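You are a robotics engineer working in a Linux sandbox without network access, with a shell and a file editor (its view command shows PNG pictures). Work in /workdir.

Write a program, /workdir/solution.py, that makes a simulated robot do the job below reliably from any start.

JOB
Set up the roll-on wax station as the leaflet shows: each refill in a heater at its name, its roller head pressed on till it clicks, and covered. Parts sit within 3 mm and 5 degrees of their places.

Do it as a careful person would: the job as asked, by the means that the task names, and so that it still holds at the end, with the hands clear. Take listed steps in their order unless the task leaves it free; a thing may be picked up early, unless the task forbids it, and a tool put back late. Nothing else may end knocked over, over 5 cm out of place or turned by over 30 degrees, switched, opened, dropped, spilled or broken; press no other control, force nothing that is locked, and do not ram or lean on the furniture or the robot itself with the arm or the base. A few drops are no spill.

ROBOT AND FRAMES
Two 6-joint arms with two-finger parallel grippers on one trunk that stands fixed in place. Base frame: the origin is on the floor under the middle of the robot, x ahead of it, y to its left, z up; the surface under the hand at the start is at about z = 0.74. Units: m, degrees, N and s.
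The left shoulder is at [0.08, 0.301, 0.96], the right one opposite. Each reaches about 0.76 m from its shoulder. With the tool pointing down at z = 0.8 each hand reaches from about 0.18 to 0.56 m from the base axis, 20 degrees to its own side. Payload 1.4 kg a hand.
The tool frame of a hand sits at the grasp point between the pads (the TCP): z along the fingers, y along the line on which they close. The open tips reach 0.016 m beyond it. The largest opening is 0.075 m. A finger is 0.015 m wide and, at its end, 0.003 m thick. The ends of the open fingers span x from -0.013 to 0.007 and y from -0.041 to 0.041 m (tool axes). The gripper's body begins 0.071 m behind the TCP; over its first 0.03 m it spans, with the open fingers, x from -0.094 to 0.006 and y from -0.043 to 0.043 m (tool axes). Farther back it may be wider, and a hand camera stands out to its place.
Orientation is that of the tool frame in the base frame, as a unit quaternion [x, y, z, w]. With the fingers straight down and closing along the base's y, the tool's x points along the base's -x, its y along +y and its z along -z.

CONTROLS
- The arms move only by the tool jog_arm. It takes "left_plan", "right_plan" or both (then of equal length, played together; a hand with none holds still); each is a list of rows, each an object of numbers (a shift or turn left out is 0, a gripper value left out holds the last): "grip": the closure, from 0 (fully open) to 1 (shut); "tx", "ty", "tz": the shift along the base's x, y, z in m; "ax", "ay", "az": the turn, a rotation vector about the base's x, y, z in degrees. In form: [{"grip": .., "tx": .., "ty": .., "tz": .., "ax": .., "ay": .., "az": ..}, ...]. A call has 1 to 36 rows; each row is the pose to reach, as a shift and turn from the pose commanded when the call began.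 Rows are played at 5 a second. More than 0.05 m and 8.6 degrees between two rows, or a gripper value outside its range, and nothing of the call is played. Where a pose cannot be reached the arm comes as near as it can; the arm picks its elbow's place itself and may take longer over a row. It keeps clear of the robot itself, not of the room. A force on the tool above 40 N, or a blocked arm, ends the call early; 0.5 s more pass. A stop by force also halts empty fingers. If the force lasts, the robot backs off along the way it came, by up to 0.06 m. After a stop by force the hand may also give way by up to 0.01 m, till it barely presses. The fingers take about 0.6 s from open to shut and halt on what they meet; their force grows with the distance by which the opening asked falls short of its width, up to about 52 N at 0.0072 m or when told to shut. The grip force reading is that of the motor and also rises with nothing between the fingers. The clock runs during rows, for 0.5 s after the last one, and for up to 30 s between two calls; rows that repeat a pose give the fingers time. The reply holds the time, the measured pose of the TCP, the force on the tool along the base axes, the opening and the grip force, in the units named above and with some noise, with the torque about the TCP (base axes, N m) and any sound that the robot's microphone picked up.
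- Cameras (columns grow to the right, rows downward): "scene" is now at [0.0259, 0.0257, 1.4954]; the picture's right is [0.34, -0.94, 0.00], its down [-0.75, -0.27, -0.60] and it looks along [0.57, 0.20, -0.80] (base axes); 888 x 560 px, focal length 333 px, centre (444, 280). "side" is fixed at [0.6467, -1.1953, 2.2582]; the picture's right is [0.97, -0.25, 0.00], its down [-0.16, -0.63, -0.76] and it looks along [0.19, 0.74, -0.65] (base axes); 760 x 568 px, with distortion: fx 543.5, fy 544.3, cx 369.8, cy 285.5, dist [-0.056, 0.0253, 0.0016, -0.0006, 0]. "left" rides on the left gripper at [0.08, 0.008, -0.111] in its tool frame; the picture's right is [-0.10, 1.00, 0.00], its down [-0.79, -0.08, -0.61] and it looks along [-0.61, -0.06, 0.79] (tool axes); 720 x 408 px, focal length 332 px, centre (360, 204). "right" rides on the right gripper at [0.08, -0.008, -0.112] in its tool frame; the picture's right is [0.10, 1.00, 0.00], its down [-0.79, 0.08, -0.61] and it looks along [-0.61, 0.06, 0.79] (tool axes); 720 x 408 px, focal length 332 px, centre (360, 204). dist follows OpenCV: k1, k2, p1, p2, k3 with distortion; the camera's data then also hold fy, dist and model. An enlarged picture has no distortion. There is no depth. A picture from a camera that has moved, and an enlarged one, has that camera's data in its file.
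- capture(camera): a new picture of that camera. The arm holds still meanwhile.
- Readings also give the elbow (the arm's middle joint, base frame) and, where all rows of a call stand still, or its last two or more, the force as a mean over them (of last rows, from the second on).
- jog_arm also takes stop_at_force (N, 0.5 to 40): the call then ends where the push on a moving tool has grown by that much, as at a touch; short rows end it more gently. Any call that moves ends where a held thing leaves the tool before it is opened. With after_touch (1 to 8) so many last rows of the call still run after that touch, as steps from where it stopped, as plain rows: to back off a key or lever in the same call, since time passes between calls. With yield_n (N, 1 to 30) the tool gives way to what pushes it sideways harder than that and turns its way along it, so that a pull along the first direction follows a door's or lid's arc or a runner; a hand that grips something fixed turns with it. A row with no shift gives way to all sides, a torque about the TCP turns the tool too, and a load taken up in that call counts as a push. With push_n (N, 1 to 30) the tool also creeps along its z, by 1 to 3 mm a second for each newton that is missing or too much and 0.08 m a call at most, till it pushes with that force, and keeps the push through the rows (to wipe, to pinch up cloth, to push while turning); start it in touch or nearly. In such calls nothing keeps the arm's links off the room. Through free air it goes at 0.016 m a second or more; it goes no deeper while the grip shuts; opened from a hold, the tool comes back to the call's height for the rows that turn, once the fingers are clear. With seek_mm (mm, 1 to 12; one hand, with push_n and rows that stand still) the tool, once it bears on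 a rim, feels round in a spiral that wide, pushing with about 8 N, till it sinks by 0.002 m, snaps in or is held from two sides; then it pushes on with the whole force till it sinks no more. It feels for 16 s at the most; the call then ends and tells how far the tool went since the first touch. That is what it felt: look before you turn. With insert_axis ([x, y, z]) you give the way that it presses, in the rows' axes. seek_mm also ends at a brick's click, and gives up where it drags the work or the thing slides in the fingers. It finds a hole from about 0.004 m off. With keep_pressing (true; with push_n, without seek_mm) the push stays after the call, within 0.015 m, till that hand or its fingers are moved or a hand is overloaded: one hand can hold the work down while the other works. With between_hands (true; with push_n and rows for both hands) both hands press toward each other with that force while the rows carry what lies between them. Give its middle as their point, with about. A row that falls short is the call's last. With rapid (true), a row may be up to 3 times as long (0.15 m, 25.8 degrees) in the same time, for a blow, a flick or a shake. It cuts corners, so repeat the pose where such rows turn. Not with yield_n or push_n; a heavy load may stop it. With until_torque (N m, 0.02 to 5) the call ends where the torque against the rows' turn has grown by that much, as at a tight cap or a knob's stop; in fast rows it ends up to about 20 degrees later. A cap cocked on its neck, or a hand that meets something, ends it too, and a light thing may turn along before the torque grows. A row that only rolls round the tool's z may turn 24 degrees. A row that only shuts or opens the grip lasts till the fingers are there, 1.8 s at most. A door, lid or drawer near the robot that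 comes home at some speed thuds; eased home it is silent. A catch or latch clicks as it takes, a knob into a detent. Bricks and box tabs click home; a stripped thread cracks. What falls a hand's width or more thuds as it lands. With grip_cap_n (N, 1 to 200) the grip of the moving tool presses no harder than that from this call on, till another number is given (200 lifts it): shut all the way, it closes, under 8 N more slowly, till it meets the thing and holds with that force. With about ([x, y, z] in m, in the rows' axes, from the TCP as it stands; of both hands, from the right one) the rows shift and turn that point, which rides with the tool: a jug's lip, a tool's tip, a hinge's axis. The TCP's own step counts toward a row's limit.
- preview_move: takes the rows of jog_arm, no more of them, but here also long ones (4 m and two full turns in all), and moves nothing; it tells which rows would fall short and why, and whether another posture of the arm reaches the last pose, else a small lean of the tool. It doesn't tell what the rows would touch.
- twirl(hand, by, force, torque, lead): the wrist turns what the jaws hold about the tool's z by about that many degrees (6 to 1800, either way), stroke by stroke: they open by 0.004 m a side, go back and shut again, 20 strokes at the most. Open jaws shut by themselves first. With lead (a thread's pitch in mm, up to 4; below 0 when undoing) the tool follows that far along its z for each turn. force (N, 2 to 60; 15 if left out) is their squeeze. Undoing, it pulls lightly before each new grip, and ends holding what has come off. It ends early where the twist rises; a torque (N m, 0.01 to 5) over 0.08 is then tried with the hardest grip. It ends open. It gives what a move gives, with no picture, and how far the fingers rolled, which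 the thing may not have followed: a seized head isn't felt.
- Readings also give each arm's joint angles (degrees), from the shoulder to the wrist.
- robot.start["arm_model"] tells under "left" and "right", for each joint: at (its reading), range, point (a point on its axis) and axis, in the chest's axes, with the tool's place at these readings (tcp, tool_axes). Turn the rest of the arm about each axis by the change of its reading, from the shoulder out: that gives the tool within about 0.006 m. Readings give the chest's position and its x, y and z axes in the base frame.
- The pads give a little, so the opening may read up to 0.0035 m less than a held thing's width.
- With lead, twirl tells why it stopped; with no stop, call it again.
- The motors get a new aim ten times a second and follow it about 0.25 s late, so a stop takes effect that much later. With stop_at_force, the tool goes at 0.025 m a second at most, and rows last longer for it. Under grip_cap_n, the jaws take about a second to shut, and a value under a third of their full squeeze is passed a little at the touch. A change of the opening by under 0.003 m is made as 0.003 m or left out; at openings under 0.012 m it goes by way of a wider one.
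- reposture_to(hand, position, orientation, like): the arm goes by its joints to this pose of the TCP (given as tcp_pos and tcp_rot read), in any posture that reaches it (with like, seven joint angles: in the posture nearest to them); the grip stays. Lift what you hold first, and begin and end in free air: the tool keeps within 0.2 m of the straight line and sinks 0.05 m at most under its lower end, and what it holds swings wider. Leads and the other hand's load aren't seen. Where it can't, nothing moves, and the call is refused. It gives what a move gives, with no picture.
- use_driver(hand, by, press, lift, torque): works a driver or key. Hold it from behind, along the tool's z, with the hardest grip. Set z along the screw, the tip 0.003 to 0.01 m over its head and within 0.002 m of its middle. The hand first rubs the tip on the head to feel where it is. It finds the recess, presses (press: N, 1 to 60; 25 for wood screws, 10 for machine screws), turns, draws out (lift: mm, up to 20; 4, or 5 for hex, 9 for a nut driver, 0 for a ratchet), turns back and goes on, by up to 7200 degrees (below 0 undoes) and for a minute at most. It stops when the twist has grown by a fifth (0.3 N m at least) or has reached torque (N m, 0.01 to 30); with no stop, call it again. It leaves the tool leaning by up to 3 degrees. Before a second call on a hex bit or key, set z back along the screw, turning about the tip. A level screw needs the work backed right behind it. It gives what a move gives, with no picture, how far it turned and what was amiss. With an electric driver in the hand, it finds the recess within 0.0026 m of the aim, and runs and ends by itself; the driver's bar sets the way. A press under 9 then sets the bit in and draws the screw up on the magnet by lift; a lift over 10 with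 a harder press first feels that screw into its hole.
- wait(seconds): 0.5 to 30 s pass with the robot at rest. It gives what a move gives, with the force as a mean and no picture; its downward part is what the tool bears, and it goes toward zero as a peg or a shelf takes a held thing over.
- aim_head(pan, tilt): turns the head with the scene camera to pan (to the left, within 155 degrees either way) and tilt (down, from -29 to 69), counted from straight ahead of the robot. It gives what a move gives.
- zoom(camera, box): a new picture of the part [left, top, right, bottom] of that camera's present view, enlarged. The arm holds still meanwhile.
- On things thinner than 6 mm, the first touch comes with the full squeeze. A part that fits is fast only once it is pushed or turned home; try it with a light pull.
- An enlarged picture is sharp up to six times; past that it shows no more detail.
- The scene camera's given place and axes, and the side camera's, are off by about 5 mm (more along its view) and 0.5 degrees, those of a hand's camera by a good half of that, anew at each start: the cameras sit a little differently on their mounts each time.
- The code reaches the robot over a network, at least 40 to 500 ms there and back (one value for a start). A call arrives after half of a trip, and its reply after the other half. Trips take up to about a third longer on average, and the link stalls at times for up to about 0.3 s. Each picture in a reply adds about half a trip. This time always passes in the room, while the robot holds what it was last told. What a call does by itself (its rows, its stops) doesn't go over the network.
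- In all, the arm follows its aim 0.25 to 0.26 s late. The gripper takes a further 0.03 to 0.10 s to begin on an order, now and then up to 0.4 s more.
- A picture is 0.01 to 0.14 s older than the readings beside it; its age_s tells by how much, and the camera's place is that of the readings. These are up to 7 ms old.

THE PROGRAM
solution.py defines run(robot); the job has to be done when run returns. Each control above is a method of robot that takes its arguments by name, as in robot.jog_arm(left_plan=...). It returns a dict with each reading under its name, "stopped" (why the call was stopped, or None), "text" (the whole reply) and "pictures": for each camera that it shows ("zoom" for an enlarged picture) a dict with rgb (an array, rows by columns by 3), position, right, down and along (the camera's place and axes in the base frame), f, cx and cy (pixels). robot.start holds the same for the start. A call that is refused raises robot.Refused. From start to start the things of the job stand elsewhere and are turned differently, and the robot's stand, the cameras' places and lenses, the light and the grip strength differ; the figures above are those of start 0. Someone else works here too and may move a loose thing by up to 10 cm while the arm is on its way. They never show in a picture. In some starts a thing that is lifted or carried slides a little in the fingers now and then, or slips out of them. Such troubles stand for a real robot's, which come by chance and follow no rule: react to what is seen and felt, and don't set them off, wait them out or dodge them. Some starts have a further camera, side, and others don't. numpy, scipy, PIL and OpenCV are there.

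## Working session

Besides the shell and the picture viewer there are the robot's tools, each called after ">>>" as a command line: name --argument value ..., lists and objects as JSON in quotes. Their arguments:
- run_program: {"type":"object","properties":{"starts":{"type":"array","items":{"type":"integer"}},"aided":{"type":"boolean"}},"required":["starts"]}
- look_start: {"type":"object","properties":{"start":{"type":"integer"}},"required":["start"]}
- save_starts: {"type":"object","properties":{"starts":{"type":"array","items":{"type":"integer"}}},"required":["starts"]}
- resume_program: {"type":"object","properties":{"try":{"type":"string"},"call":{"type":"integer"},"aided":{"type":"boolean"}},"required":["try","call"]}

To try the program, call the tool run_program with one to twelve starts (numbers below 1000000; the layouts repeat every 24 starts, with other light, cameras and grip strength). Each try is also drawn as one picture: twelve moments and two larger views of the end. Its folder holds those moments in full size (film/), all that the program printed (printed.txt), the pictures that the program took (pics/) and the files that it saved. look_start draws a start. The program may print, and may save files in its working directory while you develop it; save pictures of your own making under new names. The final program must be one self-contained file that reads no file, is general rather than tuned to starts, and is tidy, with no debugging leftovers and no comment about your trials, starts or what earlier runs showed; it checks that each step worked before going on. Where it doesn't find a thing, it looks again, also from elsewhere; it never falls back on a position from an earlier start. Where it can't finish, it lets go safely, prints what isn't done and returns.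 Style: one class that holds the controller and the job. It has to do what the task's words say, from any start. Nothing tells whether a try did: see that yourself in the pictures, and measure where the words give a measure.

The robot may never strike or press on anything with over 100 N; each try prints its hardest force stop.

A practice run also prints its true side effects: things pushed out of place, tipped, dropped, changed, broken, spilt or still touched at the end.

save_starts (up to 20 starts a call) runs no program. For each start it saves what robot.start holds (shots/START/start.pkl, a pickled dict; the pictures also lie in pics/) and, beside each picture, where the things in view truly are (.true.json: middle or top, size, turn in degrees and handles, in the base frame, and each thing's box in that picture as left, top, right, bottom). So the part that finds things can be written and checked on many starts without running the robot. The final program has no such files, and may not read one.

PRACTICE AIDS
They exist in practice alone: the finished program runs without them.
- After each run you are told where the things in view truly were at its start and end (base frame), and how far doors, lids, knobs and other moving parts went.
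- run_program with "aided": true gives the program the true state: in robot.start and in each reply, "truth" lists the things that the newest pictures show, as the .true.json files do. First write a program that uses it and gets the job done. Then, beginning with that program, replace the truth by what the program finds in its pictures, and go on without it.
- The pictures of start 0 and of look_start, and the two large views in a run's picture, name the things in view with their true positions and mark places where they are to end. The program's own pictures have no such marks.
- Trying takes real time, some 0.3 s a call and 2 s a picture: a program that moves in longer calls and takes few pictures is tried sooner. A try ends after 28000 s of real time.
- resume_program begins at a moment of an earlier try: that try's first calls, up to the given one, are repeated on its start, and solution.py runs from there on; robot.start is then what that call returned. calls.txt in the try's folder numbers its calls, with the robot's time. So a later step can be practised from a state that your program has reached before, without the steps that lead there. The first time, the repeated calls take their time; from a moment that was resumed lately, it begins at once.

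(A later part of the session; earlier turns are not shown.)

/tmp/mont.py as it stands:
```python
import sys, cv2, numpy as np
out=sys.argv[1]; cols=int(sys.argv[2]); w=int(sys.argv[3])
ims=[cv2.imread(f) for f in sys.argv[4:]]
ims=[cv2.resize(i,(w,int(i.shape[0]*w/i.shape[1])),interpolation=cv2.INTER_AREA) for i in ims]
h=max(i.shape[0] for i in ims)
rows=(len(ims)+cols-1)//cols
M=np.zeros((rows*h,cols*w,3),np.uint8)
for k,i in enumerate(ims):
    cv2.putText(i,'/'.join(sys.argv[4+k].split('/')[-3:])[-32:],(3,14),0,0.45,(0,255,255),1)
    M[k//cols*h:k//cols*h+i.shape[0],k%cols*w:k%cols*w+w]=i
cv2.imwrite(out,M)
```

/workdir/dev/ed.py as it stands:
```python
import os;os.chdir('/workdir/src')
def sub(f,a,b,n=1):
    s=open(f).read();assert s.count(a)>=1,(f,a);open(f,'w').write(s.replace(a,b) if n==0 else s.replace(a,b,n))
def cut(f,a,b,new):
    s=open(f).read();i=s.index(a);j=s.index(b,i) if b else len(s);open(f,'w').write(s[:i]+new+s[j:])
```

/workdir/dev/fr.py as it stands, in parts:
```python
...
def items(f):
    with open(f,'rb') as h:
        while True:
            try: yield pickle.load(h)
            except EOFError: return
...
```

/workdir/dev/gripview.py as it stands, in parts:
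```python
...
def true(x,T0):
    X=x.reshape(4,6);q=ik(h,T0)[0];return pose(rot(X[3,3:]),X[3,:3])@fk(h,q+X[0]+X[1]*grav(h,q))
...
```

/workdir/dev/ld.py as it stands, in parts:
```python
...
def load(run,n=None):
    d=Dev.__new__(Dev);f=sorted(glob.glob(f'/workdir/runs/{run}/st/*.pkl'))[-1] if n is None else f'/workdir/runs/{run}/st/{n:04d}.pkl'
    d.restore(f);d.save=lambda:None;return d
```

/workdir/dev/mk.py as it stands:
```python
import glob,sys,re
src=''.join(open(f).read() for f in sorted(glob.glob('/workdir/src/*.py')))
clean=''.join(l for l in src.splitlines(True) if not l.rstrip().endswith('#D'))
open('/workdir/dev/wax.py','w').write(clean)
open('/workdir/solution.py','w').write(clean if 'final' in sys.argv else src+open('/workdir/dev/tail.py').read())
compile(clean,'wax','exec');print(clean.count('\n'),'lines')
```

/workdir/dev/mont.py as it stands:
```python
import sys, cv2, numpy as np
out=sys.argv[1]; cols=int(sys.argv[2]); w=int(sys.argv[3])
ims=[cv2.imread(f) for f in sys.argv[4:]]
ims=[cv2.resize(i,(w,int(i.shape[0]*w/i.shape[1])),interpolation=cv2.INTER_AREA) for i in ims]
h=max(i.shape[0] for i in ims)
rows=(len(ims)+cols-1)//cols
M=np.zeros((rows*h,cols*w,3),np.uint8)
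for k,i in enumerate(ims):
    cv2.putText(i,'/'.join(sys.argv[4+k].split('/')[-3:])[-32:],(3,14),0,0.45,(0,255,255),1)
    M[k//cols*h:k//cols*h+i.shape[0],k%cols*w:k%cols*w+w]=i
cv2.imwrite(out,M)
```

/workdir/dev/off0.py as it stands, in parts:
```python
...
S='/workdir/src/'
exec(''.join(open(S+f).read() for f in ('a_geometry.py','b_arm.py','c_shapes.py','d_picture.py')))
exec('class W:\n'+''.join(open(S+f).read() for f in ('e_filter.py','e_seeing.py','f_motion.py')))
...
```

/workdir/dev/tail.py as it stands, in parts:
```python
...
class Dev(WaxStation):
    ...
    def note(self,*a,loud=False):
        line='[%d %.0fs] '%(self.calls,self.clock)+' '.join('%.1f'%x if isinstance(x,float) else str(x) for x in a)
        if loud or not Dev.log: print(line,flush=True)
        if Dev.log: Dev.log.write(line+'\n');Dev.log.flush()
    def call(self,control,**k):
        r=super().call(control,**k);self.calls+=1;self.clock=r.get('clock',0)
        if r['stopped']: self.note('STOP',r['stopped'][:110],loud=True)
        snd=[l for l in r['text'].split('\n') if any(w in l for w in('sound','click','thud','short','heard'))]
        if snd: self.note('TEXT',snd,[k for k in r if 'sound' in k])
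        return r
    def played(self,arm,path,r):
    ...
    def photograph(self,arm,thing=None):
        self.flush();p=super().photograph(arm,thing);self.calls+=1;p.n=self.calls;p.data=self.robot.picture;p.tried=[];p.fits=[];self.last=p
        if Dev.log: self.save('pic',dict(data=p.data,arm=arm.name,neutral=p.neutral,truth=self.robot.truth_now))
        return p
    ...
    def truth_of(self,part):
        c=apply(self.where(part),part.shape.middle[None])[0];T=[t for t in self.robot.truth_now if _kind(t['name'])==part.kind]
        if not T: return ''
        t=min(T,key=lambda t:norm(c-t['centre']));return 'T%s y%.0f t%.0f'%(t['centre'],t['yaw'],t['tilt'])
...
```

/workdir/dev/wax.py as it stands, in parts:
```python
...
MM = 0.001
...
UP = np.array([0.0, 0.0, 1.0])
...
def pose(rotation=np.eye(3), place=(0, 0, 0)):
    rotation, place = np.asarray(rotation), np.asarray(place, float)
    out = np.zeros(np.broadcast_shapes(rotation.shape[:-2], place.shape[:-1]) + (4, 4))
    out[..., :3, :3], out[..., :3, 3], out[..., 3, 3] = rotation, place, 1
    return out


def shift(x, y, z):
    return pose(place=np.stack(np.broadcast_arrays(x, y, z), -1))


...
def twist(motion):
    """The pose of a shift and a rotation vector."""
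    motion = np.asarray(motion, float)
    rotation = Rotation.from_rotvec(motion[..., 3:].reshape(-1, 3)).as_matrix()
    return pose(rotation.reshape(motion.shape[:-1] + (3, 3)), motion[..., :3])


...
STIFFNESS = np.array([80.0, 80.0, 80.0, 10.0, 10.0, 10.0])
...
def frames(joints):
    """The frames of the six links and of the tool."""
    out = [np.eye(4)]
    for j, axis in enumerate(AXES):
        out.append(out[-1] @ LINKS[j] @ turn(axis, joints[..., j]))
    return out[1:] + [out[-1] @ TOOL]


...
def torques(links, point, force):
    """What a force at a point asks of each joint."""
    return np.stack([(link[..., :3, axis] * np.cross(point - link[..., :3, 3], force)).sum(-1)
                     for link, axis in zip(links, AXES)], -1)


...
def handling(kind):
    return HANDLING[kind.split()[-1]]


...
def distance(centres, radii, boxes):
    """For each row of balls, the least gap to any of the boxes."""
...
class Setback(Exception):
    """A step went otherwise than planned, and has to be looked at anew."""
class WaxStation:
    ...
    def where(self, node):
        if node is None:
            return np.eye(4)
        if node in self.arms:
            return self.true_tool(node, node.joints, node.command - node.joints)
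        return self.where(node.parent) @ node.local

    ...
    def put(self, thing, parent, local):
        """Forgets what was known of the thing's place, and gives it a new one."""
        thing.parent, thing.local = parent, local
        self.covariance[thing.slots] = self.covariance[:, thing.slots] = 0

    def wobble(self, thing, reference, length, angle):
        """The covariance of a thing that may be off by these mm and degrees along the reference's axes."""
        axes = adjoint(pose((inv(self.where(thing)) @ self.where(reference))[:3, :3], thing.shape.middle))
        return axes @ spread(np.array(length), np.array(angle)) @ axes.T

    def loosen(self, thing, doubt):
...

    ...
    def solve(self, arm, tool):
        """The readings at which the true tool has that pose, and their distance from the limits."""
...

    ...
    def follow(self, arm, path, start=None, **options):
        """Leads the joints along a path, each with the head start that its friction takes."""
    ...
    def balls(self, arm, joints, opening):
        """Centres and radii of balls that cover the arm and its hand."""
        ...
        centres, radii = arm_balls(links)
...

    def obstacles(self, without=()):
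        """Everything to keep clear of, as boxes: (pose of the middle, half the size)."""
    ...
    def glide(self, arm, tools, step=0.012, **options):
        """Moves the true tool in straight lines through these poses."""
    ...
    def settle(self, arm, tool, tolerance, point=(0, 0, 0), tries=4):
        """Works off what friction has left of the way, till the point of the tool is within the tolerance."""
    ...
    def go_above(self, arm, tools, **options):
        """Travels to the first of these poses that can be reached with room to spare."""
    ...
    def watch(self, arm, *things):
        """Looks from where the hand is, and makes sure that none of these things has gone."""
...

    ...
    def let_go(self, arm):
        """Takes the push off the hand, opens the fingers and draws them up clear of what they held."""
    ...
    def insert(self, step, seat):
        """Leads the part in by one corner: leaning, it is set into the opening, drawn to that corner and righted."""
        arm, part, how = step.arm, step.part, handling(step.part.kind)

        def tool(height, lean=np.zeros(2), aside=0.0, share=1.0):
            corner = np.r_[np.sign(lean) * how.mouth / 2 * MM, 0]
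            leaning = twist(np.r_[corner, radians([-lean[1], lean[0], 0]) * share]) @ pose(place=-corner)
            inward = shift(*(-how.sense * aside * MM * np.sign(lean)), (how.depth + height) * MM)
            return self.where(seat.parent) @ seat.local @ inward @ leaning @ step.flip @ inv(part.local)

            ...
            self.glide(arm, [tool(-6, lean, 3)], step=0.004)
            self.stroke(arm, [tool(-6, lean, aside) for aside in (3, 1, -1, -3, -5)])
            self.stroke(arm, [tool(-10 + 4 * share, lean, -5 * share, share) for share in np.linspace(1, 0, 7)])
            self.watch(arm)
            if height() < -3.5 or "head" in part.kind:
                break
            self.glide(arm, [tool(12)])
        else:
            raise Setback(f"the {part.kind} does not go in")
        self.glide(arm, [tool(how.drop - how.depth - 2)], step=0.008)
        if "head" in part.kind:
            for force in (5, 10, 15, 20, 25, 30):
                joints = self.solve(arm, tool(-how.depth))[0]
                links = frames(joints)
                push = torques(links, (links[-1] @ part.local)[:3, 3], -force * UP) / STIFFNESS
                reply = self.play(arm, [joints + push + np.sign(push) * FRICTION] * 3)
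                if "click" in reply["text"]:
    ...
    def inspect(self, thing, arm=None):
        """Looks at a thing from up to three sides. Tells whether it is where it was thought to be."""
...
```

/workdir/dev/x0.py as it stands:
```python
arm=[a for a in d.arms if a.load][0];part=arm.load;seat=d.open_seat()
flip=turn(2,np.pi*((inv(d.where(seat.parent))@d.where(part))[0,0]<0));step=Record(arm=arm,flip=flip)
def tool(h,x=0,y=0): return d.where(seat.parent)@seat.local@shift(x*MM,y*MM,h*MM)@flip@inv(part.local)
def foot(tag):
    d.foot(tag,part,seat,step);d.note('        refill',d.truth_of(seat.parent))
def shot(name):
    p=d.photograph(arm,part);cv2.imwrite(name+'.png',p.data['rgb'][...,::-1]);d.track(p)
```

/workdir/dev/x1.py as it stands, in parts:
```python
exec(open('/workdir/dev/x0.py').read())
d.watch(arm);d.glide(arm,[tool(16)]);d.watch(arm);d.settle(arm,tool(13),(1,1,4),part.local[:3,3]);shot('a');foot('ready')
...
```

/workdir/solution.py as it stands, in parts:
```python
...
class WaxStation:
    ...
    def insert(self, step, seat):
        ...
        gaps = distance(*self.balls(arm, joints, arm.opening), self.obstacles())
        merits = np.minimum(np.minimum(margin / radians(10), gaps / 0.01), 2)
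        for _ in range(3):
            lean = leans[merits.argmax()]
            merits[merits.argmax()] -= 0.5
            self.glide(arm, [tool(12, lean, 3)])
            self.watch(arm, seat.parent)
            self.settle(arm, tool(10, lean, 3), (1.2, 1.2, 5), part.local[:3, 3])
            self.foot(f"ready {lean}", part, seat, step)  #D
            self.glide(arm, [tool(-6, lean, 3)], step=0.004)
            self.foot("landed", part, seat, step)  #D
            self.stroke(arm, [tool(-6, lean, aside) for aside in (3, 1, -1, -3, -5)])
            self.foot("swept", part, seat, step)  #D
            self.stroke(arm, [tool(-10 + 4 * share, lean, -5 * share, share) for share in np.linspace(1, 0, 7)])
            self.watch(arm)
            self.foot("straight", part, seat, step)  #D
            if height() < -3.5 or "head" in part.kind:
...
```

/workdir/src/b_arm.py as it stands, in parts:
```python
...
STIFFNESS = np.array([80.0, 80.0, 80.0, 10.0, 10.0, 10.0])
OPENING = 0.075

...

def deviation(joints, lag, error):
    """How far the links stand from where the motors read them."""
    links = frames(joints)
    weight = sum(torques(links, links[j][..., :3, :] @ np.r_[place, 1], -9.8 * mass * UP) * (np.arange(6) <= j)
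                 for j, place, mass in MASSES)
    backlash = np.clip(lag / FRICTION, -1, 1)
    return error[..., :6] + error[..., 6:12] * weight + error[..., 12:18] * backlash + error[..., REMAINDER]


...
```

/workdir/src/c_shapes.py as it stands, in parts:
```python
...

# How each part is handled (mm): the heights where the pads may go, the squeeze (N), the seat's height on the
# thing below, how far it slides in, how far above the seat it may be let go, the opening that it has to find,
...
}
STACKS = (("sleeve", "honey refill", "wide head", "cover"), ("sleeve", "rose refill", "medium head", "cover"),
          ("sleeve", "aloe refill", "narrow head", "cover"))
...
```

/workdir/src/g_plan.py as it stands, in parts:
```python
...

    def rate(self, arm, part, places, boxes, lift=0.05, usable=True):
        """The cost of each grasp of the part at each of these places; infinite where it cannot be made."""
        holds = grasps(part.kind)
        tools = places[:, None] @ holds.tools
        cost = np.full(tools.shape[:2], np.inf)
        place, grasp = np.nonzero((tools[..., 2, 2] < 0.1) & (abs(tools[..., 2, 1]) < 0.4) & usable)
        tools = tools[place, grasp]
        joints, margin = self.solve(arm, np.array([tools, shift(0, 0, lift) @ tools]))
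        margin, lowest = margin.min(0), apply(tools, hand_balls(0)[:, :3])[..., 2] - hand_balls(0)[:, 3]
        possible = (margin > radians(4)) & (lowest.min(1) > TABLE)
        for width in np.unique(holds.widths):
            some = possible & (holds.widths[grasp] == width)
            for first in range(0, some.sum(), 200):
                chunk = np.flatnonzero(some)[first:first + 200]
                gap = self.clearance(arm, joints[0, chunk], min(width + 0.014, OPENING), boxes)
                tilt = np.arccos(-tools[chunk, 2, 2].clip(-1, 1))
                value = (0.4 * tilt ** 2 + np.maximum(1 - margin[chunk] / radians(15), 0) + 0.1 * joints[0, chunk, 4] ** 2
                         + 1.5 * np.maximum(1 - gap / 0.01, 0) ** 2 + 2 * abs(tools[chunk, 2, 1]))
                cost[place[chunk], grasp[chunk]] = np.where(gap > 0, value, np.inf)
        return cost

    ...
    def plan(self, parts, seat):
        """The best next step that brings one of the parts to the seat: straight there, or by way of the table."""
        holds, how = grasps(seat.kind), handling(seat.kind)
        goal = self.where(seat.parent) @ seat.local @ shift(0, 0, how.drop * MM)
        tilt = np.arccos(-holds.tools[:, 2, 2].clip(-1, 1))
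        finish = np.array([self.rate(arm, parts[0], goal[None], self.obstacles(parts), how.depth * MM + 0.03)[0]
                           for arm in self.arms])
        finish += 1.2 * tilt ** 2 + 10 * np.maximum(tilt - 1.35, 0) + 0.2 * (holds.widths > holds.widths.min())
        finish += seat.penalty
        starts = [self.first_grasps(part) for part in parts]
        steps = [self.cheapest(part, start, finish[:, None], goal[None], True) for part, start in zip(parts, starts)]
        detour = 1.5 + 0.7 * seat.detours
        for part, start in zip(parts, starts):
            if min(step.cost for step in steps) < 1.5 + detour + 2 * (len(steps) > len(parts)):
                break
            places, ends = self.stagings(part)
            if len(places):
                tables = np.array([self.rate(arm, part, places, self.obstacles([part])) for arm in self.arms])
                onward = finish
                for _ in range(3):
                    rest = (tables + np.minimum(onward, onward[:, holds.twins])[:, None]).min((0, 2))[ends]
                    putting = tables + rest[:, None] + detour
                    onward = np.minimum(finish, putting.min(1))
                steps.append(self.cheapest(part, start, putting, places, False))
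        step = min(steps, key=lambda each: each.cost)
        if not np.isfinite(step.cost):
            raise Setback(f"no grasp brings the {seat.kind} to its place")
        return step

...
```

```bash
cd /workdir && python3 - <<'E'
import json,glob
import numpy as np
for s in list(range(12)):
    T={}
    for f in glob.glob(f'shots/{s}/pics/*.true.json'):
        j=json.load(open(f))
        for t in (j if isinstance(j,list) else j.get('things',[])): T[t['name']]=t
    out=[]
    for n,t in T.items():
        if 'dock' in n or 'leaflet' in n or 'board' in n: out.append('%s %s y%.0f'%(n[:7],t['centre'],t['yaw']))
    print(s,'; '.join(sorted(out)))
E
```

```text
0 left wa [0.475, 0.403, 0.744] y-80; right w [0.492, -0.209, 0.748] y-93; wax hea [0.486, 0.042, 0.759] y-8
1 left wa [0.516, 0.211, 0.744] y-89; right w [0.539, -0.388, 0.748] y-77; wax hea [0.543, -0.067, 0.759] y-1
2 left wa [0.491, 0.327, 0.744] y-84; right w [0.471, -0.311, 0.748] y-99; wax hea [0.456, 0.041, 0.759] y42
3 right w [0.523, -0.314, 0.748] y-94; wax hea [0.535, -0.019, 0.759] y-155
4 left wa [0.447, 0.195, 0.744] y-94; right w [0.482, -0.36, 0.748] y-90; wax hea [0.499, -0.119, 0.759] y-178
5 left wa [0.584, 0.221, 0.744] y-92; right w [0.555, -0.379, 0.748] y-89; wax hea [0.551, -0.092, 0.759] y-150
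6 left wa [0.488, 0.271, 0.744] y-98; right w [0.476, -0.372, 0.748] y-92; wax hea [0.469, -0.094, 0.759] y-163
7 left wa [0.529, 0.333, 0.744] y-85; right w [0.505, -0.278, 0.748] y-87; wax hea [0.536, -0.015, 0.759] y10
8 left wa [0.483, 0.325, 0.744] y-87; right w [0.489, -0.259, 0.748] y-91; wax hea [0.504, 0.03, 0.759] y95
9 right w [0.544, -0.26, 0.748] y-94; wax hea [0.536, -0.023, 0.759] y-171
10 right w [0.551, -0.411, 0.748] y-87; wax hea [0.486, -0.137, 0.759] y17
11 left wa [0.487, 0.277, 0.744] y-87; right w [0.496, -0.305, 0.748] y-91; wax hea [0.448, 0.007, 0.759] y-155
```

```bash
cd /workdir && cat > dev/x2.py <<'E'
exec(open('/workdir/dev/x0.py').read())
how=handling(part.kind)
def T(height,lean=np.zeros(2),aside=0.0,share=1.0):
    corner=np.r_[np.sign(lean)*how.mouth/2*MM,0]
    leaning=twist(np.r_[corner,radians([-lean[1],lean[0],0])*share])@pose(place=-corner)
    inward=shift(*(-how.sense*aside*MM*np.sign(lean)),(how.depth+height)*MM)
    return d.where(seat.parent)@seat.local@inward@leaning@flip@inv(part.local)
def path(steps):
    tools=np.array([s[0] for s in steps]);F=np.array([s[1] for s in steps])@d.where(seat.parent)[:3,:3].T
    j=d.solve(arm,tools)[0];links=frames(j)
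    return j+torques(links,(links[-1]@part.local)[:,:3,3],F)/STIFFNESS
last=[None]
def bear(steps):
    p=path(steps);r=d.follow(arm,p,last[0]);last[0]=p[-1];return r
def rep(tag):
    p=d.photograph(arm,part);cv2.imwrite('%d_%s.png'%(d.calls,tag),p.data['rgb'][...,::-1]);d.foot(tag,part,seat,step);d.note('        refill',d.truth_of(seat.parent))
for lean,far,side in (((-5,11),10,1.5),((5,-11),10,1.5),((5,11),10,1.0),((-5,-11),6,1.5)):
    lean=np.array(lean);s=-how.sense*np.sign(lean)
    d.glide(arm,[T(20)]);d.watch(arm);d.glide(arm,[T(12,lean,3)]);d.watch(arm);d.settle(arm,T(10,lean,3),(1.2,1.2,5),part.local[:3,3]);rep('ready');last[0]=None
    bear([(T(h,lean,3),(0,0,-f)) for h,f in((6,0),(2,0),(-1,0),(-2.5,.7),(-3,1.5))]);rep('landed')
    bear([(T(-4,lean,3-(3+far)*u),(*(-s*side*u),-1.5)) for u in np.linspace(0,1,9)[1:]]);rep('swept')
    bear([(T(-7+3*u,lean,-far,u),(*(-s*side),-1.5)) for u in np.linspace(1,0,7)[1:]]);rep('right')
    bear([(T(-7,lean,-far*u,0),(*(-s*side*u),-2.5)) for u in np.linspace(1,0,7)[1:]]);rep('centre')
E
echo "/workdir/runs/014_start0/pic/0410.pkl /workdir/dev/x2.py" > dev/resume.txt; python3 dev/mk.py
```

```text
1392 lines
```

>>> resume_program --try "014_start0" --call 410 --aided true

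```text
start 0: the program ran to its end; ended at 770 s after 47 calls; force stops 0; side effects: wax head2 is still touched; picture: runs/017_start0/film.png
truly, at the start (base frame, m): wax heater dock middle [0.486, 0.042, 0.759], turned -8.0 degrees; heater sleeve middle [0.493, 0.363, 0.798], turned -71.0 degrees; honey wax refill middle [0.501, -0.137, 0.807], turned -88.0 degrees; roller cover middle [0.362, 0.498, 0.76], turned -136.0 degrees; heater sleeve middle [0.39, 0.268, 0.798], turned -162.0 degrees; rose wax refill middle [0.547, -0.212, 0.807], turned -93.0 degrees; roller cover middle [0.36, 0.444, 0.76], turned 39.0 degrees; heater sleeve middle [0.581, 0.348, 0.798], turned 172.0 degrees; aloe wax refill middle [0.491, -0.288, 0.807], turned -84.0 degrees; roller cover middle [0.413, 0.35, 0.76], turned -91.0 degrees; wide roller head middle [0.343, -0.241, 0.751], turned 76.0 degrees; medium roller head middle [0.395, -0.14, 0.759], turned 75.0 degrees; narrow roller head middle [0.451, -0.196, 0.759], turned 83.0 degrees; right wax station board middle [0.492, -0.209, 0.748], turned -93.0 degrees; left wax station board middle [0.475, 0.403, 0.744], turned -80.0 degrees
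truly, at the end (base frame, m): wax heater dock middle [0.486, 0.042, 0.759], turned -8.0 degrees; heater sleeve middle [0.402, 0.059, 0.804], turned 172.0 degrees; honey wax refill middle [0.402, 0.058, 0.825], turned -8.0 degrees; roller cover middle [0.362, 0.498, 0.76], turned -136.0 degrees; heater sleeve middle [0.57, 0.036, 0.804], turned 172.0 degrees; rose wax refill middle [0.486, 0.048, 0.825], turned -9.0 degrees; roller cover middle [0.36, 0.444, 0.76], turned 39.0 degrees; heater sleeve middle [0.486, 0.048, 0.804], turned 171.0 degrees; aloe wax refill middle [0.571, 0.036, 0.825], turned -8.0 degrees; roller cover middle [0.413, 0.35, 0.76], turned -91.0 degrees; wide roller head middle [0.343, -0.241, 0.751], turned 76.0 degrees; medium roller head middle [0.395, -0.14, 0.759], turned 75.0 degrees; narrow roller head middle [0.57, 0.037, 0.915], turned 173.0 degrees; wax station leaflet middle [0.76, 0.132, 0.873], turned -86.0 degrees; right wax station board middle [0.492, -0.209, 0.748], turned -93.0 degrees; left wax station board middle [0.475, 0.403, 0.744], turned -80.0 degrees
[457 770s] call last):
  File "solution.py", line 1493, in <lambda>
    if len(how)>1: d.run=lambda:exec(open(how[1]).read(),dict(globals(),d=d))
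                                ~~~~^^^^^^^^^^^^^^^^^^^^^^^^^^^^^^^^^^^^^^^^^
  File "<string>", line 19, in <module>
  File "solution.py", line 1055, in glide
    raise Setback(f"the {arm.name} arm does not reach")
<run_path>.Setback: the right arm does not reach

[457 770s] end [2, 2, 2] cpu 3.1
```

```bash
cd /workdir/runs/017_start0 && grep -v "      pic" log.txt | cut -c1-200 | awk '/refill T/{printf " R %s\n",$0; next}{printf "%s",$0}' | sed 's/\[[0-9]* [0-9]*s\] *//g' | head -20; python3 ../../dev/mont.py /tmp/m.png 5 1800 $(ls [0-9]*.png | head -10)
```

```text
ready [-1.9  2.7 19. ] [-10.9  -5.5   0.2] lag [-0.1 -1.2 -0.5  0.4  0.6  0.6] T[0.573, 0.033, 0.911] y174 t11 R refill T[0.57, 0.036, 0.825] y-7 t0
landed [-1.7  2.7  5.4] [-10.8  -5.1   0. ] lag [-0.1  1.6  0.7  1.4 -0.8  0.2] T[0.573, 0.032, 0.899] y174 t11 R refill T[0.57, 0.036, 0.825] y-7 t0
swept [ 6.2 -8.6  8. ] [-11.4  -4.3  -0.1] lag [ 1.3 -0.5  1.4  1.6  0.6 -0.8] T[0.567, 0.044, 0.9] y173 t11 R refill T[0.568, 0.042, 0.828] y-8 t5
right [  9.1 -10.3   7.3] [-1.1  0.3  0.5] lag [ 1.3  0.5  0.1  2.6 -0.3  0.2] T[0.564, 0.048, 0.9] y173 t0 R refill T[0.567, 0.042, 0.828] y-8 t6
centre [ 0.5 -3.   3.7] [-0.3  0.5  0.4] lag [-0.4  2.2  0.4  2.3 -1.7  0.3] T[0.571, 0.04, 0.898] y173 t1 R refill T[0.571, 0.038, 0.826] y-8 t2
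ready [ 3.5 -2.6 18.6] [11.2  4.6 -0. ] lag [ 0.2 -1.4  1.4 -1.2  0.3 -0.3] T[0.566, 0.043, 0.909] y173 t14 R refill T[0.571, 0.035, 0.825] y-8 t0
landed [ 3.1 -2.5  7. ] [11.1  4.7 -0.1] lag [ 0.   1.4  1.5  0.9 -1.   0. ] T[0.566, 0.044, 0.898] y173 t14 R refill T[0.571, 0.035, 0.825] y-8 t0
swept [-6.7  6.   6.9] [11.1  4.6  0.1] lag [-1.5  1.5  0.1  0.6 -2.9  1.4] T[0.574, 0.035, 0.899] y174 t14 R refill T[0.573, 0.033, 0.827] y-8 t2
right [-11.3  10.6   7. ] [-0.2  0.1  0.3] lag [-0.9 -0.4  2.4 -1.7 -2.6 -0.3] T[0.58, 0.026, 0.901] y173 t2 R refill T[0.576, 0.03, 0.829] y-8 t6
centre [-0.7  1.1  4.2] [-0.9  0.1  0.6] lag [ 0.5  0.1  1.4  1.2 -2.1 -0.6] T[0.571, 0.037, 0.898] y174 t1 R refill T[0.571, 0.036, 0.825] y-8 t0
ready [ 2.4  3.3 18.4] [-8.8  4.6 -0.3] lag [-0.3 -1.2  0.7 -1.4  1.1 -0.5] T[0.567, 0.032, 0.911] y172 t9 R refill T[0.571, 0.036, 0.825] y-8 t0
landed [4.8 4.  5.7] [-10.6   3.9  -0.3] lag [-0.2  1.7  0.9  1.  -0.7  0. ] T[0.565, 0.031, 0.899] y172 t11 R refill T[0.571, 0.036, 0.825] y-8 t0
swept [ -6.  -10.3   6.9] [-11.    3.9   0.3] lag [ 0.2  1.8 -0.5  0.3 -2.1  0.4] T[0.576, 0.044, 0.9] y173 t11 R refill T[0.575, 0.041, 0.828] y-8 t6
right [-10.1  -9.9   6.5] [-0.9 -0.3  0.7] lag [ 0.5  1.4  1.  -0.6 -2.9  0.7] T[0.582, 0.046, 0.901] y174 t1 R refill T[0.577, 0.041, 0.829] y-8 t7
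centre [-0.5 -1.   4.7] [-0.9  0.4  0.7] lag [-0.1  0.1  1.5  1.5 -1.8  0.3] T[0.571, 0.039, 0.898] y173 t0 R refill T[0.571, 0.037, 0.826] y-8 t2
call last):  File "solution.py", line 1493, in <lambda>    if len(how)>1: d.run=lambda:exec(open(how[1]).read(),dict(globals(),d=d))                                ~~~~^^^^^^^^^^^^^^^^^^^^^^^^^^^^^^^^^^^^^^^^^  File "<string>", line 19, in <module>  File "solution.py", line 1055, in glide    raise Setback(f"the {arm.name} arm does not reach")<run_path>.Setback: the right arm does not reachend [2, 2, 2] cpu 3.1
```

View /tmp/m.png

```text
read_image /tmp/m.png failed: ret.returncode=1, ret.stderr=b'convert: the picture is 9000x2040 pixels; each side may be at most 4096\n'
```

```bash
cd /workdir/runs/017_start0 && cat ../../dev/mont.py; python3 ../../dev/mont.py /tmp/m.png 3 560 $(ls [0-9]*.png | head -10 | sed -n '2p;3p;4p;5p;9p;10p')
```

```text
import sys, cv2, numpy as np
out=sys.argv[1]; cols=int(sys.argv[2]); w=int(sys.argv[3])
ims=[cv2.imread(f) for f in sys.argv[4:]]
ims=[cv2.resize(i,(w,int(i.shape[0]*w/i.shape[1])),interpolation=cv2.INTER_AREA) for i in ims]
h=max(i.shape[0] for i in ims)
rows=(len(ims)+cols-1)//cols
M=np.zeros((rows*h,cols*w,3),np.uint8)
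for k,i in enumerate(ims):
    cv2.putText(i,'/'.join(sys.argv[4+k].split('/')[-3:])[-32:],(3,14),0,0.45,(0,255,255),1)
    M[k//cols*h:k//cols*h+i.shape[0],k%cols*w:k%cols*w+w]=i
cv2.imwrite(out,M)
```

View /tmp/m.png

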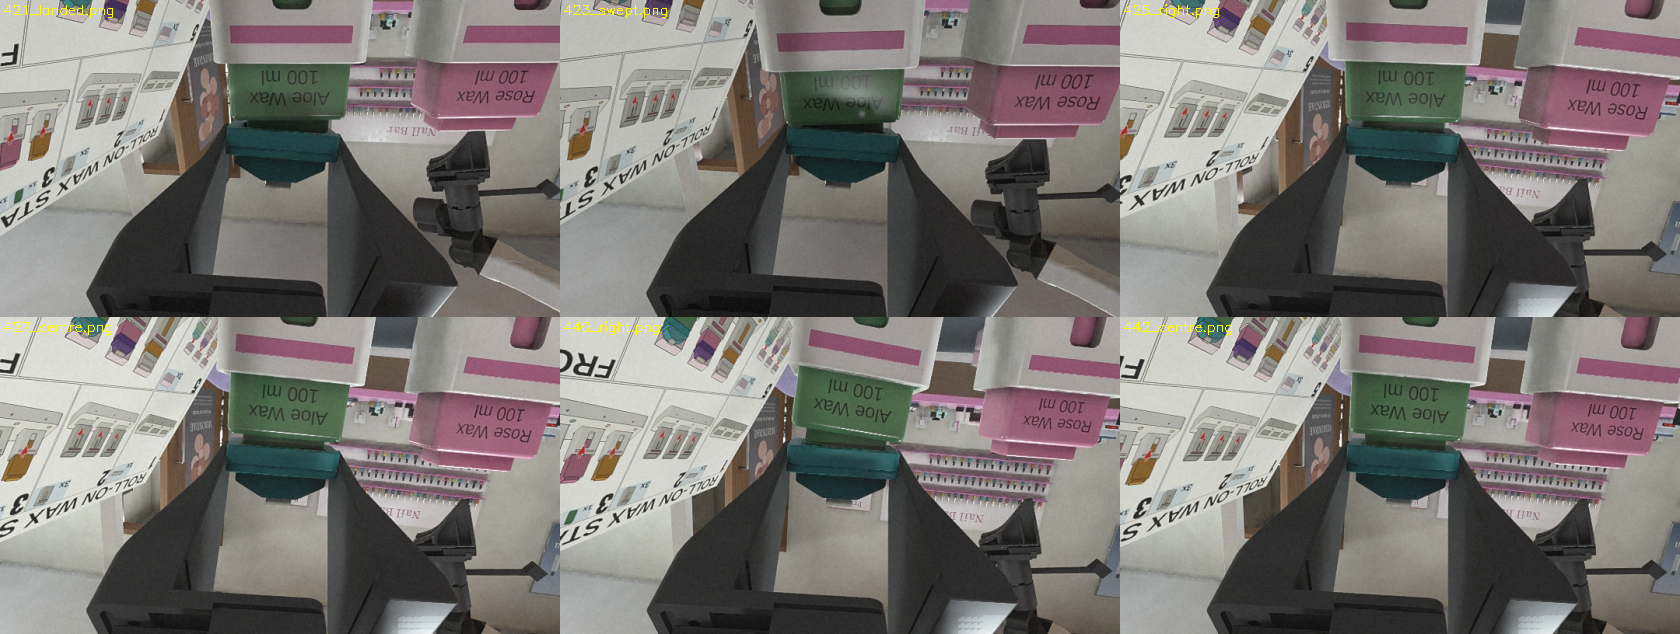

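```bash
cd /workdir && python3 - <<'E'
s=open('dev/x2.py').read()
s=s[:s.index('for lean,far')]
open('dev/x2h.py','w').write(s)
open('dev/x3.py','w').write('''exec(open('/workdir/dev/x2h.py').read())
lean,far,side=np.array((-5,11)),10,1.5;s=-how.sense*np.sign(lean)
d.glide(arm,[T(20)]);d.watch(arm);d.glide(arm,[T(12,lean,3)]);d.watch(arm);d.settle(arm,T(10,lean,3),(1.2,1.2,5),part.local[:3,3]);last[0]=None
bear([(T(h,lean,3),(0,0,-f)) for h,f in((6,0),(2,0),(-1,0),(-2.5,.7),(-3,1.5))]
 +[(T(-4,lean,3-(3+far)*u),(*(-s*side*u),-1.5)) for u in np.linspace(0,1,9)[1:]]
 +[(T(-7+3*u,lean,-far,u),(*(-s*side),-1.5)) for u in np.linspace(1,0,7)[1:]]
 +[(T(-7,lean,-far*u,0),(*(-s*side*u),-2.5)) for u in np.linspace(1,0,7)[1:]]);rep('centre')
for F in (4,6,8,10,12,14,16,18,20,22,24,26):
    r=bear([(T(-5),(0,0,-F))]*3);d.note(F,r[arm.name+'_mean force']);rep('p%d'%F)
    if 'click' in r['text']: d.note(r['text'][-300:]);break
bear([(T(-7),(0,0,-F*u)) for u in (.6,.3,.1,0,0)]);rep('eased')
bear([(T(-7),(0,0,u)) for u in (.5,1,1.5,1.5)]);rep('pulled')
bear([(T(-7),(0,0,u)) for u in (.5,0,-1,0)]);rep('eased')
d.let_go(arm);d.put(part,seat.parent,seat.local@flip);d.loosen(part,d.wobble(part,part,(.7,.7,.4),.5));d.inspect(part,arm);rep('after')
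''')
E
echo "/workdir/runs/014_start0/pic/0410.pkl /workdir/dev/x3.py" > dev/resume.txt
cat > dev/xl.sh <<'E'
#!/bin/bash
grep -v "      pic" /workdir/runs/$1/log.txt | cut -c1-220 | awk '/  refill T/{printf " R %s\n",$0; next}{printf "%s",$0}' | sed 's/\[[0-9]* [0-9]*s\] */ /g'
E
chmod +x dev/xl.sh
```

```text
(no output)
```

>>> resume_program --try "014_start0" --call 410 --aided true

```text
start 0: the program ran to its end; ended at 776 s after 45 calls; force stops 0; side effects: none; picture: runs/018_start0/film.png
truly, at the start (base frame, m): wax heater dock middle [0.486, 0.042, 0.759], turned -8.0 degrees; heater sleeve middle [0.493, 0.363, 0.798], turned -71.0 degrees; honey wax refill middle [0.501, -0.137, 0.807], turned -88.0 degrees; roller cover middle [0.362, 0.498, 0.76], turned -136.0 degrees; heater sleeve middle [0.39, 0.268, 0.798], turned -162.0 degrees; rose wax refill middle [0.547, -0.212, 0.807], turned -93.0 degrees; roller cover middle [0.36, 0.444, 0.76], turned 39.0 degrees; heater sleeve middle [0.581, 0.348, 0.798], turned 172.0 degrees; aloe wax refill middle [0.491, -0.288, 0.807], turned -84.0 degrees; roller cover middle [0.413, 0.35, 0.76], turned -91.0 degrees; wide roller head middle [0.343, -0.241, 0.751], turned 76.0 degrees; medium roller head middle [0.395, -0.14, 0.759], turned 75.0 degrees; narrow roller head middle [0.451, -0.196, 0.759], turned 83.0 degrees; right wax station board middle [0.492, -0.209, 0.748], turned -93.0 degrees; left wax station board middle [0.475, 0.403, 0.744], turned -80.0 degrees
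truly, at the end (base frame, m): wax heater dock middle [0.486, 0.042, 0.759], turned -8.0 degrees; heater sleeve middle [0.402, 0.059, 0.804], turned 172.0 degrees; honey wax refill middle [0.402, 0.058, 0.825], turned -8.0 degrees; roller cover middle [0.362, 0.498, 0.76], turned -136.0 degrees; heater sleeve middle [0.57, 0.036, 0.804], turned 172.0 degrees; rose wax refill middle [0.486, 0.048, 0.825], turned -9.0 degrees; roller cover middle [0.36, 0.444, 0.76], turned 39.0 degrees; heater sleeve middle [0.486, 0.048, 0.804], turned 171.0 degrees; aloe wax refill middle [0.569, 0.036, 0.825], turned -8.0 degrees; roller cover middle [0.413, 0.35, 0.76], turned -91.0 degrees; wide roller head middle [0.343, -0.241, 0.751], turned 76.0 degrees; medium roller head middle [0.395, -0.14, 0.759], turned 75.0 degrees; narrow roller head middle [0.569, 0.036, 0.893], turned 173.0 degrees; wax station leaflet middle [0.76, 0.132, 0.873], turned -86.0 degrees; right wax station board middle [0.492, -0.209, 0.748], turned -93.0 degrees; left wax station board middle [0.475, 0.403, 0.744], turned -80.0 degrees
[455 774s] end [2, 2, 2] cpu 2.1
```

```bash
cd /workdir && dev/xl.sh 018_start0
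```

```text
 centre [-0.  -3.   3.9] [-0.4  0.3  0.5] lag [-0.3  1.9  1.1  1.8 -1.9  0.3] T[0.572, 0.041, 0.898] y173 t1 R  refill T[0.571, 0.038, 0.826] y-7 t2
 4 [-0.38, 0.1, 6.06] p4 [-0.5 -1.2  2.7] [-0.2  0.1  0.4] lag [-0.2  2.3  2.3  3.  -2.7  0.2] T[0.572, 0.039, 0.898] y173 t1 R  refill T[0.571, 0.037, 0.826] y-7 t2
 6 [-0.55, -1.07, 7.89] p6 [-0.5 -0.6  1.6] [-0.1  0.1  0.2] lag [-0.2  3.2  2.6  4.5 -3.6  0.1] T[0.572, 0.039, 0.897] y173 t1 R  refill T[0.571, 0.037, 0.826] y-7 t2
 8 [-0.05, -0.66, 10.53] p8 [-0.6  1.   0.1] [ 0.  -0.1  0.1] lag [-0.   4.   2.9  5.8 -4.5  0. ] T[0.572, 0.038, 0.897] y173 t1 R  refill T[0.572, 0.037, 0.826] y-8 t1
 10 [0.72, -0.25, 12.6] p10 [-0.6  2.2 -1.1] [ 0.1 -0.5 -0.1] lag [ 0.1  4.8  3.4  7.1 -5.5  0.1] T[0.572, 0.037, 0.896] y173 t1 R  refill T[0.572, 0.036, 0.825] y-8 t0
 12 [0.17, -0.58, 13.9] p12 [-0.1  2.9 -2.5] [ 0.3 -0.9 -0.1] lag [ 0.2  5.5  4.   8.1 -6.5  0.3] T[0.572, 0.037, 0.896] y173 t1 R  refill T[0.572, 0.036, 0.825] y-8 t0
 14 [-2.52, -1.16, 14.91] p14 [ 1.7  1.8 -3.8] [ 0.6 -1.1  0.1] lag [ 0.1  6.1  4.8  8.9 -7.4  0.2] T[0.572, 0.037, 0.895] y173 t1 R  refill T[0.572, 0.036, 0.825] y-8 t0
 TEXT ['heard: snap'] [] 16 [0.03, 0.51, 16.3] p16 [ 1.8  2.4 -6.5] [ 0.9 -1.1 -0. ] lag [ 0.1  6.9  5.1 10.4 -8.2  0.1] T[0.572, 0.036, 0.893] y173 t1 R  refill T[0.572, 0.036, 0.825] y-8 t0
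 18 [-1.74, -0.56, 18.58] p18 [ 2.6  2.5 -7.8] [ 1.  -1.1  0.1] lag [ 0.   7.7  5.4 11.9 -9.1 -0.2] T[0.572, 0.036, 0.893] y173 t1 R  refill T[0.572, 0.036, 0.825] y-7 t0
 20 [-1.26, -0.77, 19.6] p20 [  3.8   2.4 -10.3] [ 1.2 -1.4  0.1] lag [ -0.1   8.4   5.7  13.2 -10.   -0.4] T[0.572, 0.037, 0.893] y173 t1 R  refill T[0.572, 0.036, 0.825] y-7 t0
 22 [-0.27, 0.14, 22.18] p22 [  3.9   2.3 -11. ] [ 1.2 -1.4  0.1] lag [ -0.2   9.2   6.2  14.7 -11.   -0.6] T[0.572, 0.037, 0.893] y173 t1 R  refill T[0.572, 0.036, 0.825] y-7 t0
 24 [-1.83, -0.43, 23.54] p24 [  3.8   3.6 -14.2] [ 1.3 -1.8 -0.1] lag [ -0.1   9.8   6.5  16.4 -12.   -0.4] T[0.572, 0.037, 0.893] y173 t1 R  refill T[0.572, 0.036, 0.825] y-8 t0
 26 [-1.63, -0.22, 23.82] p26 [  4.2   4.4 -18. ] [ 1.5 -2.1 -0.1] lag [ -0.1  10.4   6.9  17.8 -12.9  -0.5] T[0.572, 0.037, 0.893] y173 t0 R  refill T[0.572, 0.037, 0.825] y-8 t0
 eased [-1.7  0.9  0.6] [-0.4 -0.1  0. ] lag [ 0.3 -1.2 -0.3 -0.2 -0.  -0.2] T[0.572, 0.037, 0.893] y173 t0 R  refill T[0.572, 0.037, 0.826] y-8 t0
 pulled [-1.7  0.2  3.6] [-0.3 -0.1  0.1] lag [ 0.3 -1.8  0.1 -2.1  0.7 -0.1] T[0.572, 0.038, 0.896] y173 t1 R  refill T[0.572, 0.038, 0.828] y-7 t0
 eased [-0.6  1.   2. ] [ 0.1 -0.4  0.1] lag [ 0.3 -1.3  0.8 -2.1  0.1 -0.3] T[0.571, 0.037, 0.895] y173 t1 R  refill T[0.57, 0.036, 0.828] y-7 t1
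 after [ 1.1 -0.2 -0.2] [-0.2  0.1 -0.5] lag [ 0.  -1.   0.4 -0.5 -0.2  0.3] T[0.569, 0.036, 0.893] y173 t0 R  refill T[0.569, 0.036, 0.825] y-8 t0
 end [2, 2, 2] cpu 2.1
```

```bash
cd /workdir
cat > src/i_insert.py <<'E'
    def bear(self, arm, strokes, start=None):
        """Leads the held part through (tool pose, force) pairs; the soft joints turn their head start into the force."""
        tools, forces = map(np.array, zip(*strokes))
        joints = self.solve(arm, tools)[0]
        links = frames(joints)
        path = joints + torques(links, (links[-1] @ arm.load.local)[:, :3, 3], forces) / STIFFNESS
        return self.follow(arm, path[1:], path[0])

    def insert(self, step, seat):
        """Leads the part in by one corner: leaning, it is set into the opening, drawn to that corner and righted."""
        arm, part, how = step.arm, step.part, handling(step.part.kind)

        def tool(height, lean=np.zeros(2), aside=0.0, share=1.0):
            corner = np.r_[np.sign(lean) * how.mouth / 2 * MM, 0]
            leaning = twist(np.r_[corner, radians([-lean[1], lean[0], 0]) * share]) @ pose(place=-corner)
            inward = shift(*(-how.sense * aside * MM * np.sign(lean)), (how.depth + height) * MM)
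            return self.where(seat.parent) @ seat.local @ inward @ leaning @ step.flip @ inv(part.local)

        self.go_above(arm, [tool(far) for far in (35, 25)])
        self.watch(arm, seat.parent)
        self.foot("hover", part, seat, step)  #D
        leans = np.array([(1, 1), (-1, -1), (1, -1), (-1, 1)]) * how.lean
        ways = np.array([(tool(12, lean, how.aside), tool(-3, lean, how.aside), tool(-4, lean, -how.sweep))
                         for lean in leans])
        joints, margin = self.solve(arm, ways)
        gaps = distance(*self.balls(arm, joints.reshape(-1, 6), arm.opening), self.obstacles()).reshape(margin.shape)
        merits = np.where(margin > 0.01, np.minimum(np.minimum(margin / radians(10), gaps / 0.01), 2), -9).min(1)
        for _ in range(3):
            lean = leans[merits.argmax()]
            merits[merits.argmax()] -= 0.5
            self.glide(arm, [tool(12, lean, how.aside)])
            self.watch(arm, seat.parent)
            self.settle(arm, tool(10, lean, how.aside), (1.2, 1.2, 5), part.local[:3, 3])
            self.foot(f"ready {lean}", part, seat, step)  #D
            side, down = self.where(seat.parent)[:3, :2] @ np.sign(lean) * how.sense * how.side, -1.5 * UP
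            self.bear(arm, [(self.where(arm), 0 * UP)]
                      + [(tool(height, lean, how.aside), down * share)
                         for height, share in ((6, 0), (2, 0), (-1, 0), (-2.5, 0.5), (-3, 1))]
                      + [(tool(-4, lean, how.aside - (how.aside + how.sweep) * share), down + side * share)
                         for share in np.linspace(0, 1, 9)[1:]]
                      + [(tool(3 * share - 7, lean, -how.sweep, share), down + side) for share in np.linspace(1, 0, 7)]
                      + [(tool(-7, lean, -how.sweep * share, 0), 1.5 * down + side * share)
                         for share in np.linspace(1, 0, 7)])
            self.watch(arm)
            self.foot("straight", part, seat, step)  #D
            if self.bring_home(step, seat, tool):
                break
            self.glide(arm, [tool(12)])
        else:
            raise Setback(f"the {part.kind} does not go in")
        self.let_go(arm)
        self.put(part, seat.parent, seat.local @ step.flip)
        self.loosen(part, self.wobble(part, part, (0.7, 0.7, 0.4), 0.5))
        self.stacks[seat.bay].append(part)
        self.inspect(part, arm)
        self.foot("after", part, seat, step)  #D

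    def above_seat(self, part, seat):
        return (inv(self.where(seat.parent) @ seat.local) @ self.where(part))[2, 3] / MM

    def bring_home(self, step, seat, tool):
        """Lowers or presses a part that has entered to its seat. Tells whether it got there."""
        arm, part, how = step.arm, step.part, handling(step.part.kind)
        if "head" not in part.kind:
            if self.above_seat(part, seat) > how.depth - 3.5:
                return False
            self.glide(arm, [tool(how.drop - how.depth - 2)], step=0.008)
            self.foot("down", part, seat, step)  #D
            return True
        strongest, force, snapped = min(28, strength(arm.joints, part.local[:3, 3])), 2.0, False
        while force < strongest and not snapped:
            forces = np.linspace(force, min(force + 4, strongest), 4)[[0, 1, 2, 3, 3, 3]]
            reply = self.bear(arm, [(tool(-5), -each * UP) for each in forces])
            force, snapped = forces[-1], any(sound in reply["text"] for sound in ("heard: snap", "click"))
            self.foot(f"press {force:.0f} {reply.get(arm.name + '_mean force')}", part, seat, step)  #D
        self.bear(arm, [(tool(-7), -each * UP) for each in np.linspace(force, 0.5, 8)])
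        self.watch(arm)
        self.foot("eased", part, seat, step)  #D
        return snapped or self.above_seat(part, seat) < 1

E
python3 - <<'E'
exec(open('/workdir/dev/ed.py').read())
sub('b_arm.py','''def deviation(''','''def strength(joints, point):
    """How hard the wrist can press a point of the tool straight down."""
    links = frames(joints)
    return WRIST_TORQUE / abs(torques(links, links[-1][..., :3, :] @ np.r_[point, 1], UP)[..., 3:]).max(-1)


def deviation(''')
sub('b_arm.py','OPENING = 0.075','WRIST_TORQUE = 3.0\nOPENING = 0.075')
cut('c_shapes.py','# How each part is handled','STACKS =','''# How each part is handled, in mm, degrees and N.
#   zones, squeeze: the heights where the pads may go, and their force
#   seat, depth, drop: its foot's height on the thing below, how far it slides in, how far above it may be let go
#   mouth, sense: the opening, and whether the part goes into it (1) or has it (-1)
#   lean, aside, sweep, side: how it leans, how far from the middle it lands, how far and how hard it is then drawn
HANDLING = {
    "sleeve": Record(zones=(84, 50, 16), squeeze=25, seat=14, depth=24, drop=2, mouth=(60.5, 36.5), sense=1,
                     lean=(5, 8), aside=3, sweep=1.5, side=1.0),
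    "refill": Record(zones=(102, 60), squeeze=25, seat=12, depth=88, drop=10, mouth=(50.2, 26.2), sense=1,
                     lean=(5, 9), aside=3, sweep=6, side=1.0),
    "head": Record(zones=(7,), squeeze=30, seat=111.8, depth=7, drop=0, mouth=(37, 16), sense=-1,
                   lean=(5, 11), aside=3, sweep=10, side=1.3),
    "cover": Record(zones=(10,), squeeze=10, seat=11.4, depth=12, drop=0, mouth=(41.5, 17.3), sense=-1,
                    lean=(5, 7), aside=2, sweep=10, side=1.0),
}
''')
sub('g_plan.py','''def rate(self, arm, part, places, boxes, lift=0.05, usable=True):
        """The cost of each grasp of the part at each of these places; infinite where it cannot be made."""''','''def rate(self, arm, part, places, boxes, lift=0.05, push=0):
        """The cost of each grasp of the part at each of these places; infinite where it cannot be made."""''')
sub('g_plan.py',' < 0.4) & usable)',' < 0.4))')
sub('g_plan.py','''+ 2 * abs(tools[chunk, 2, 1]))''','''+ 2 * abs(tools[chunk, 2, 1])
                         + 0.4 * np.maximum(push - strength(joints[0, chunk], (0, 0, 0.009)), 0))''')
sub('g_plan.py','''        finish = np.array([self.rate(arm, parts[0], goal[None], self.obstacles(parts), how.depth * MM + 0.03)[0]
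''','''        push = ("head" in seat.kind) * (24 + 3 * seat.setbacks)
        finish = np.array([self.rate(arm, parts[0], goal[None], self.obstacles(parts), how.depth * MM + 0.03, push)[0]
''')
sub('/workdir/dev/tail.py',"""        snd=[l for l in r['text'].split('\\n') if any(w in l for w in('sound','click','thud','short','heard'))]
        if snd: self.note('TEXT',snd,[k for k in r if 'sound' in k])""","""        snd=[l for l in r['text'].split('\\n') if any(w in l for w in('sound','click','thud','short','heard'))]
        if snd: self.note('TEXT',snd,{k:v for k,v in r.items() if 'heard' in k})""")
E
python3 dev/mk.py; echo "/workdir/runs/014_start0/pic/0410.pkl" > dev/resume.txt
```

```text
1424 lines
```

>>> resume_program --try "014_start0" --call 410 --aided true

```text
start 0: the program ran to its end; ended at 730 s after 2 calls; force stops 0; side effects: wax head2 is still touched; picture: runs/019_start0/film.png
truly, at the start (base frame, m): wax heater dock middle [0.486, 0.042, 0.759], turned -8.0 degrees; heater sleeve middle [0.493, 0.363, 0.798], turned -71.0 degrees; honey wax refill middle [0.501, -0.137, 0.807], turned -88.0 degrees; roller cover middle [0.362, 0.498, 0.76], turned -136.0 degrees; heater sleeve middle [0.39, 0.268, 0.798], turned -162.0 degrees; rose wax refill middle [0.547, -0.212, 0.807], turned -93.0 degrees; roller cover middle [0.36, 0.444, 0.76], turned 39.0 degrees; heater sleeve middle [0.581, 0.348, 0.798], turned 172.0 degrees; aloe wax refill middle [0.491, -0.288, 0.807], turned -84.0 degrees; roller cover middle [0.413, 0.35, 0.76], turned -91.0 degrees; wide roller head middle [0.343, -0.241, 0.751], turned 76.0 degrees; medium roller head middle [0.395, -0.14, 0.759], turned 75.0 degrees; narrow roller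 head middle [0.451, -0.196, 0.759], turned 83.0 degrees; right wax station board middle [0.492, -0.209, 0.748], turned -93.0 degrees; left wax station board middle [0.475, 0.403, 0.744], turned -80.0 degrees
truly, at the end (base frame, m): wax heater dock middle [0.486, 0.042, 0.759], turned -8.0 degrees; heater sleeve middle [0.402, 0.059, 0.804], turned 172.0 degrees; honey wax refill middle [0.402, 0.058, 0.825], turned -8.0 degrees; roller cover middle [0.362, 0.498, 0.76], turned -136.0 degrees; heater sleeve middle [0.57, 0.036, 0.804], turned 173.0 degrees; rose wax refill middle [0.486, 0.048, 0.825], turned -9.0 degrees; roller cover middle [0.36, 0.444, 0.76], turned 39.0 degrees; heater sleeve middle [0.486, 0.048, 0.804], turned 171.0 degrees; aloe wax refill middle [0.57, 0.036, 0.825], turned -7.0 degrees; roller cover middle [0.413, 0.35, 0.76], turned -91.0 degrees; wide roller head middle [0.343, -0.241, 0.751], turned 76.0 degrees; medium roller head middle [0.395, -0.14, 0.759], turned 75.0 degrees; narrow roller head middle [0.575, 0.039, 0.993], turned 173.0 degrees; wax station leaflet middle [0.76, 0.132, 0.873], turned -86.0 degrees; left wax station board middle [0.475, 0.403, 0.744], turned -80.0 degrees; right wax station board middle [0.492, -0.209, 0.748], turned -93.0 degrees
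[410 722s] SETBACK no grasp brings the narrow head to its place
[411 726s] SETBACK no grasp brings the narrow head to its place
[412 730s] SETBACK no grasp brings the narrow head to its place
[412 730s] SETBACK no grasp brings the narrow head to its place
[412 730s] st recent call last):
  File "solution.py", line 1395, in advance
    step = self.plan(parts, seat)
  File "solution.py", line 1508, in plan
    self.save();s=super().plan(parts,seat)
                  ~~~~~~~~~~~~^^^^^^^^^^^^
  File "solution.py", line 1187, in plan
    raise Setback(f"no grasp brings the {seat.kind} to its place")
<run_path>.Setback: no grasp brings the narrow head to its place

[412 730s] end [2, 2, 2] cpu 8.8
```

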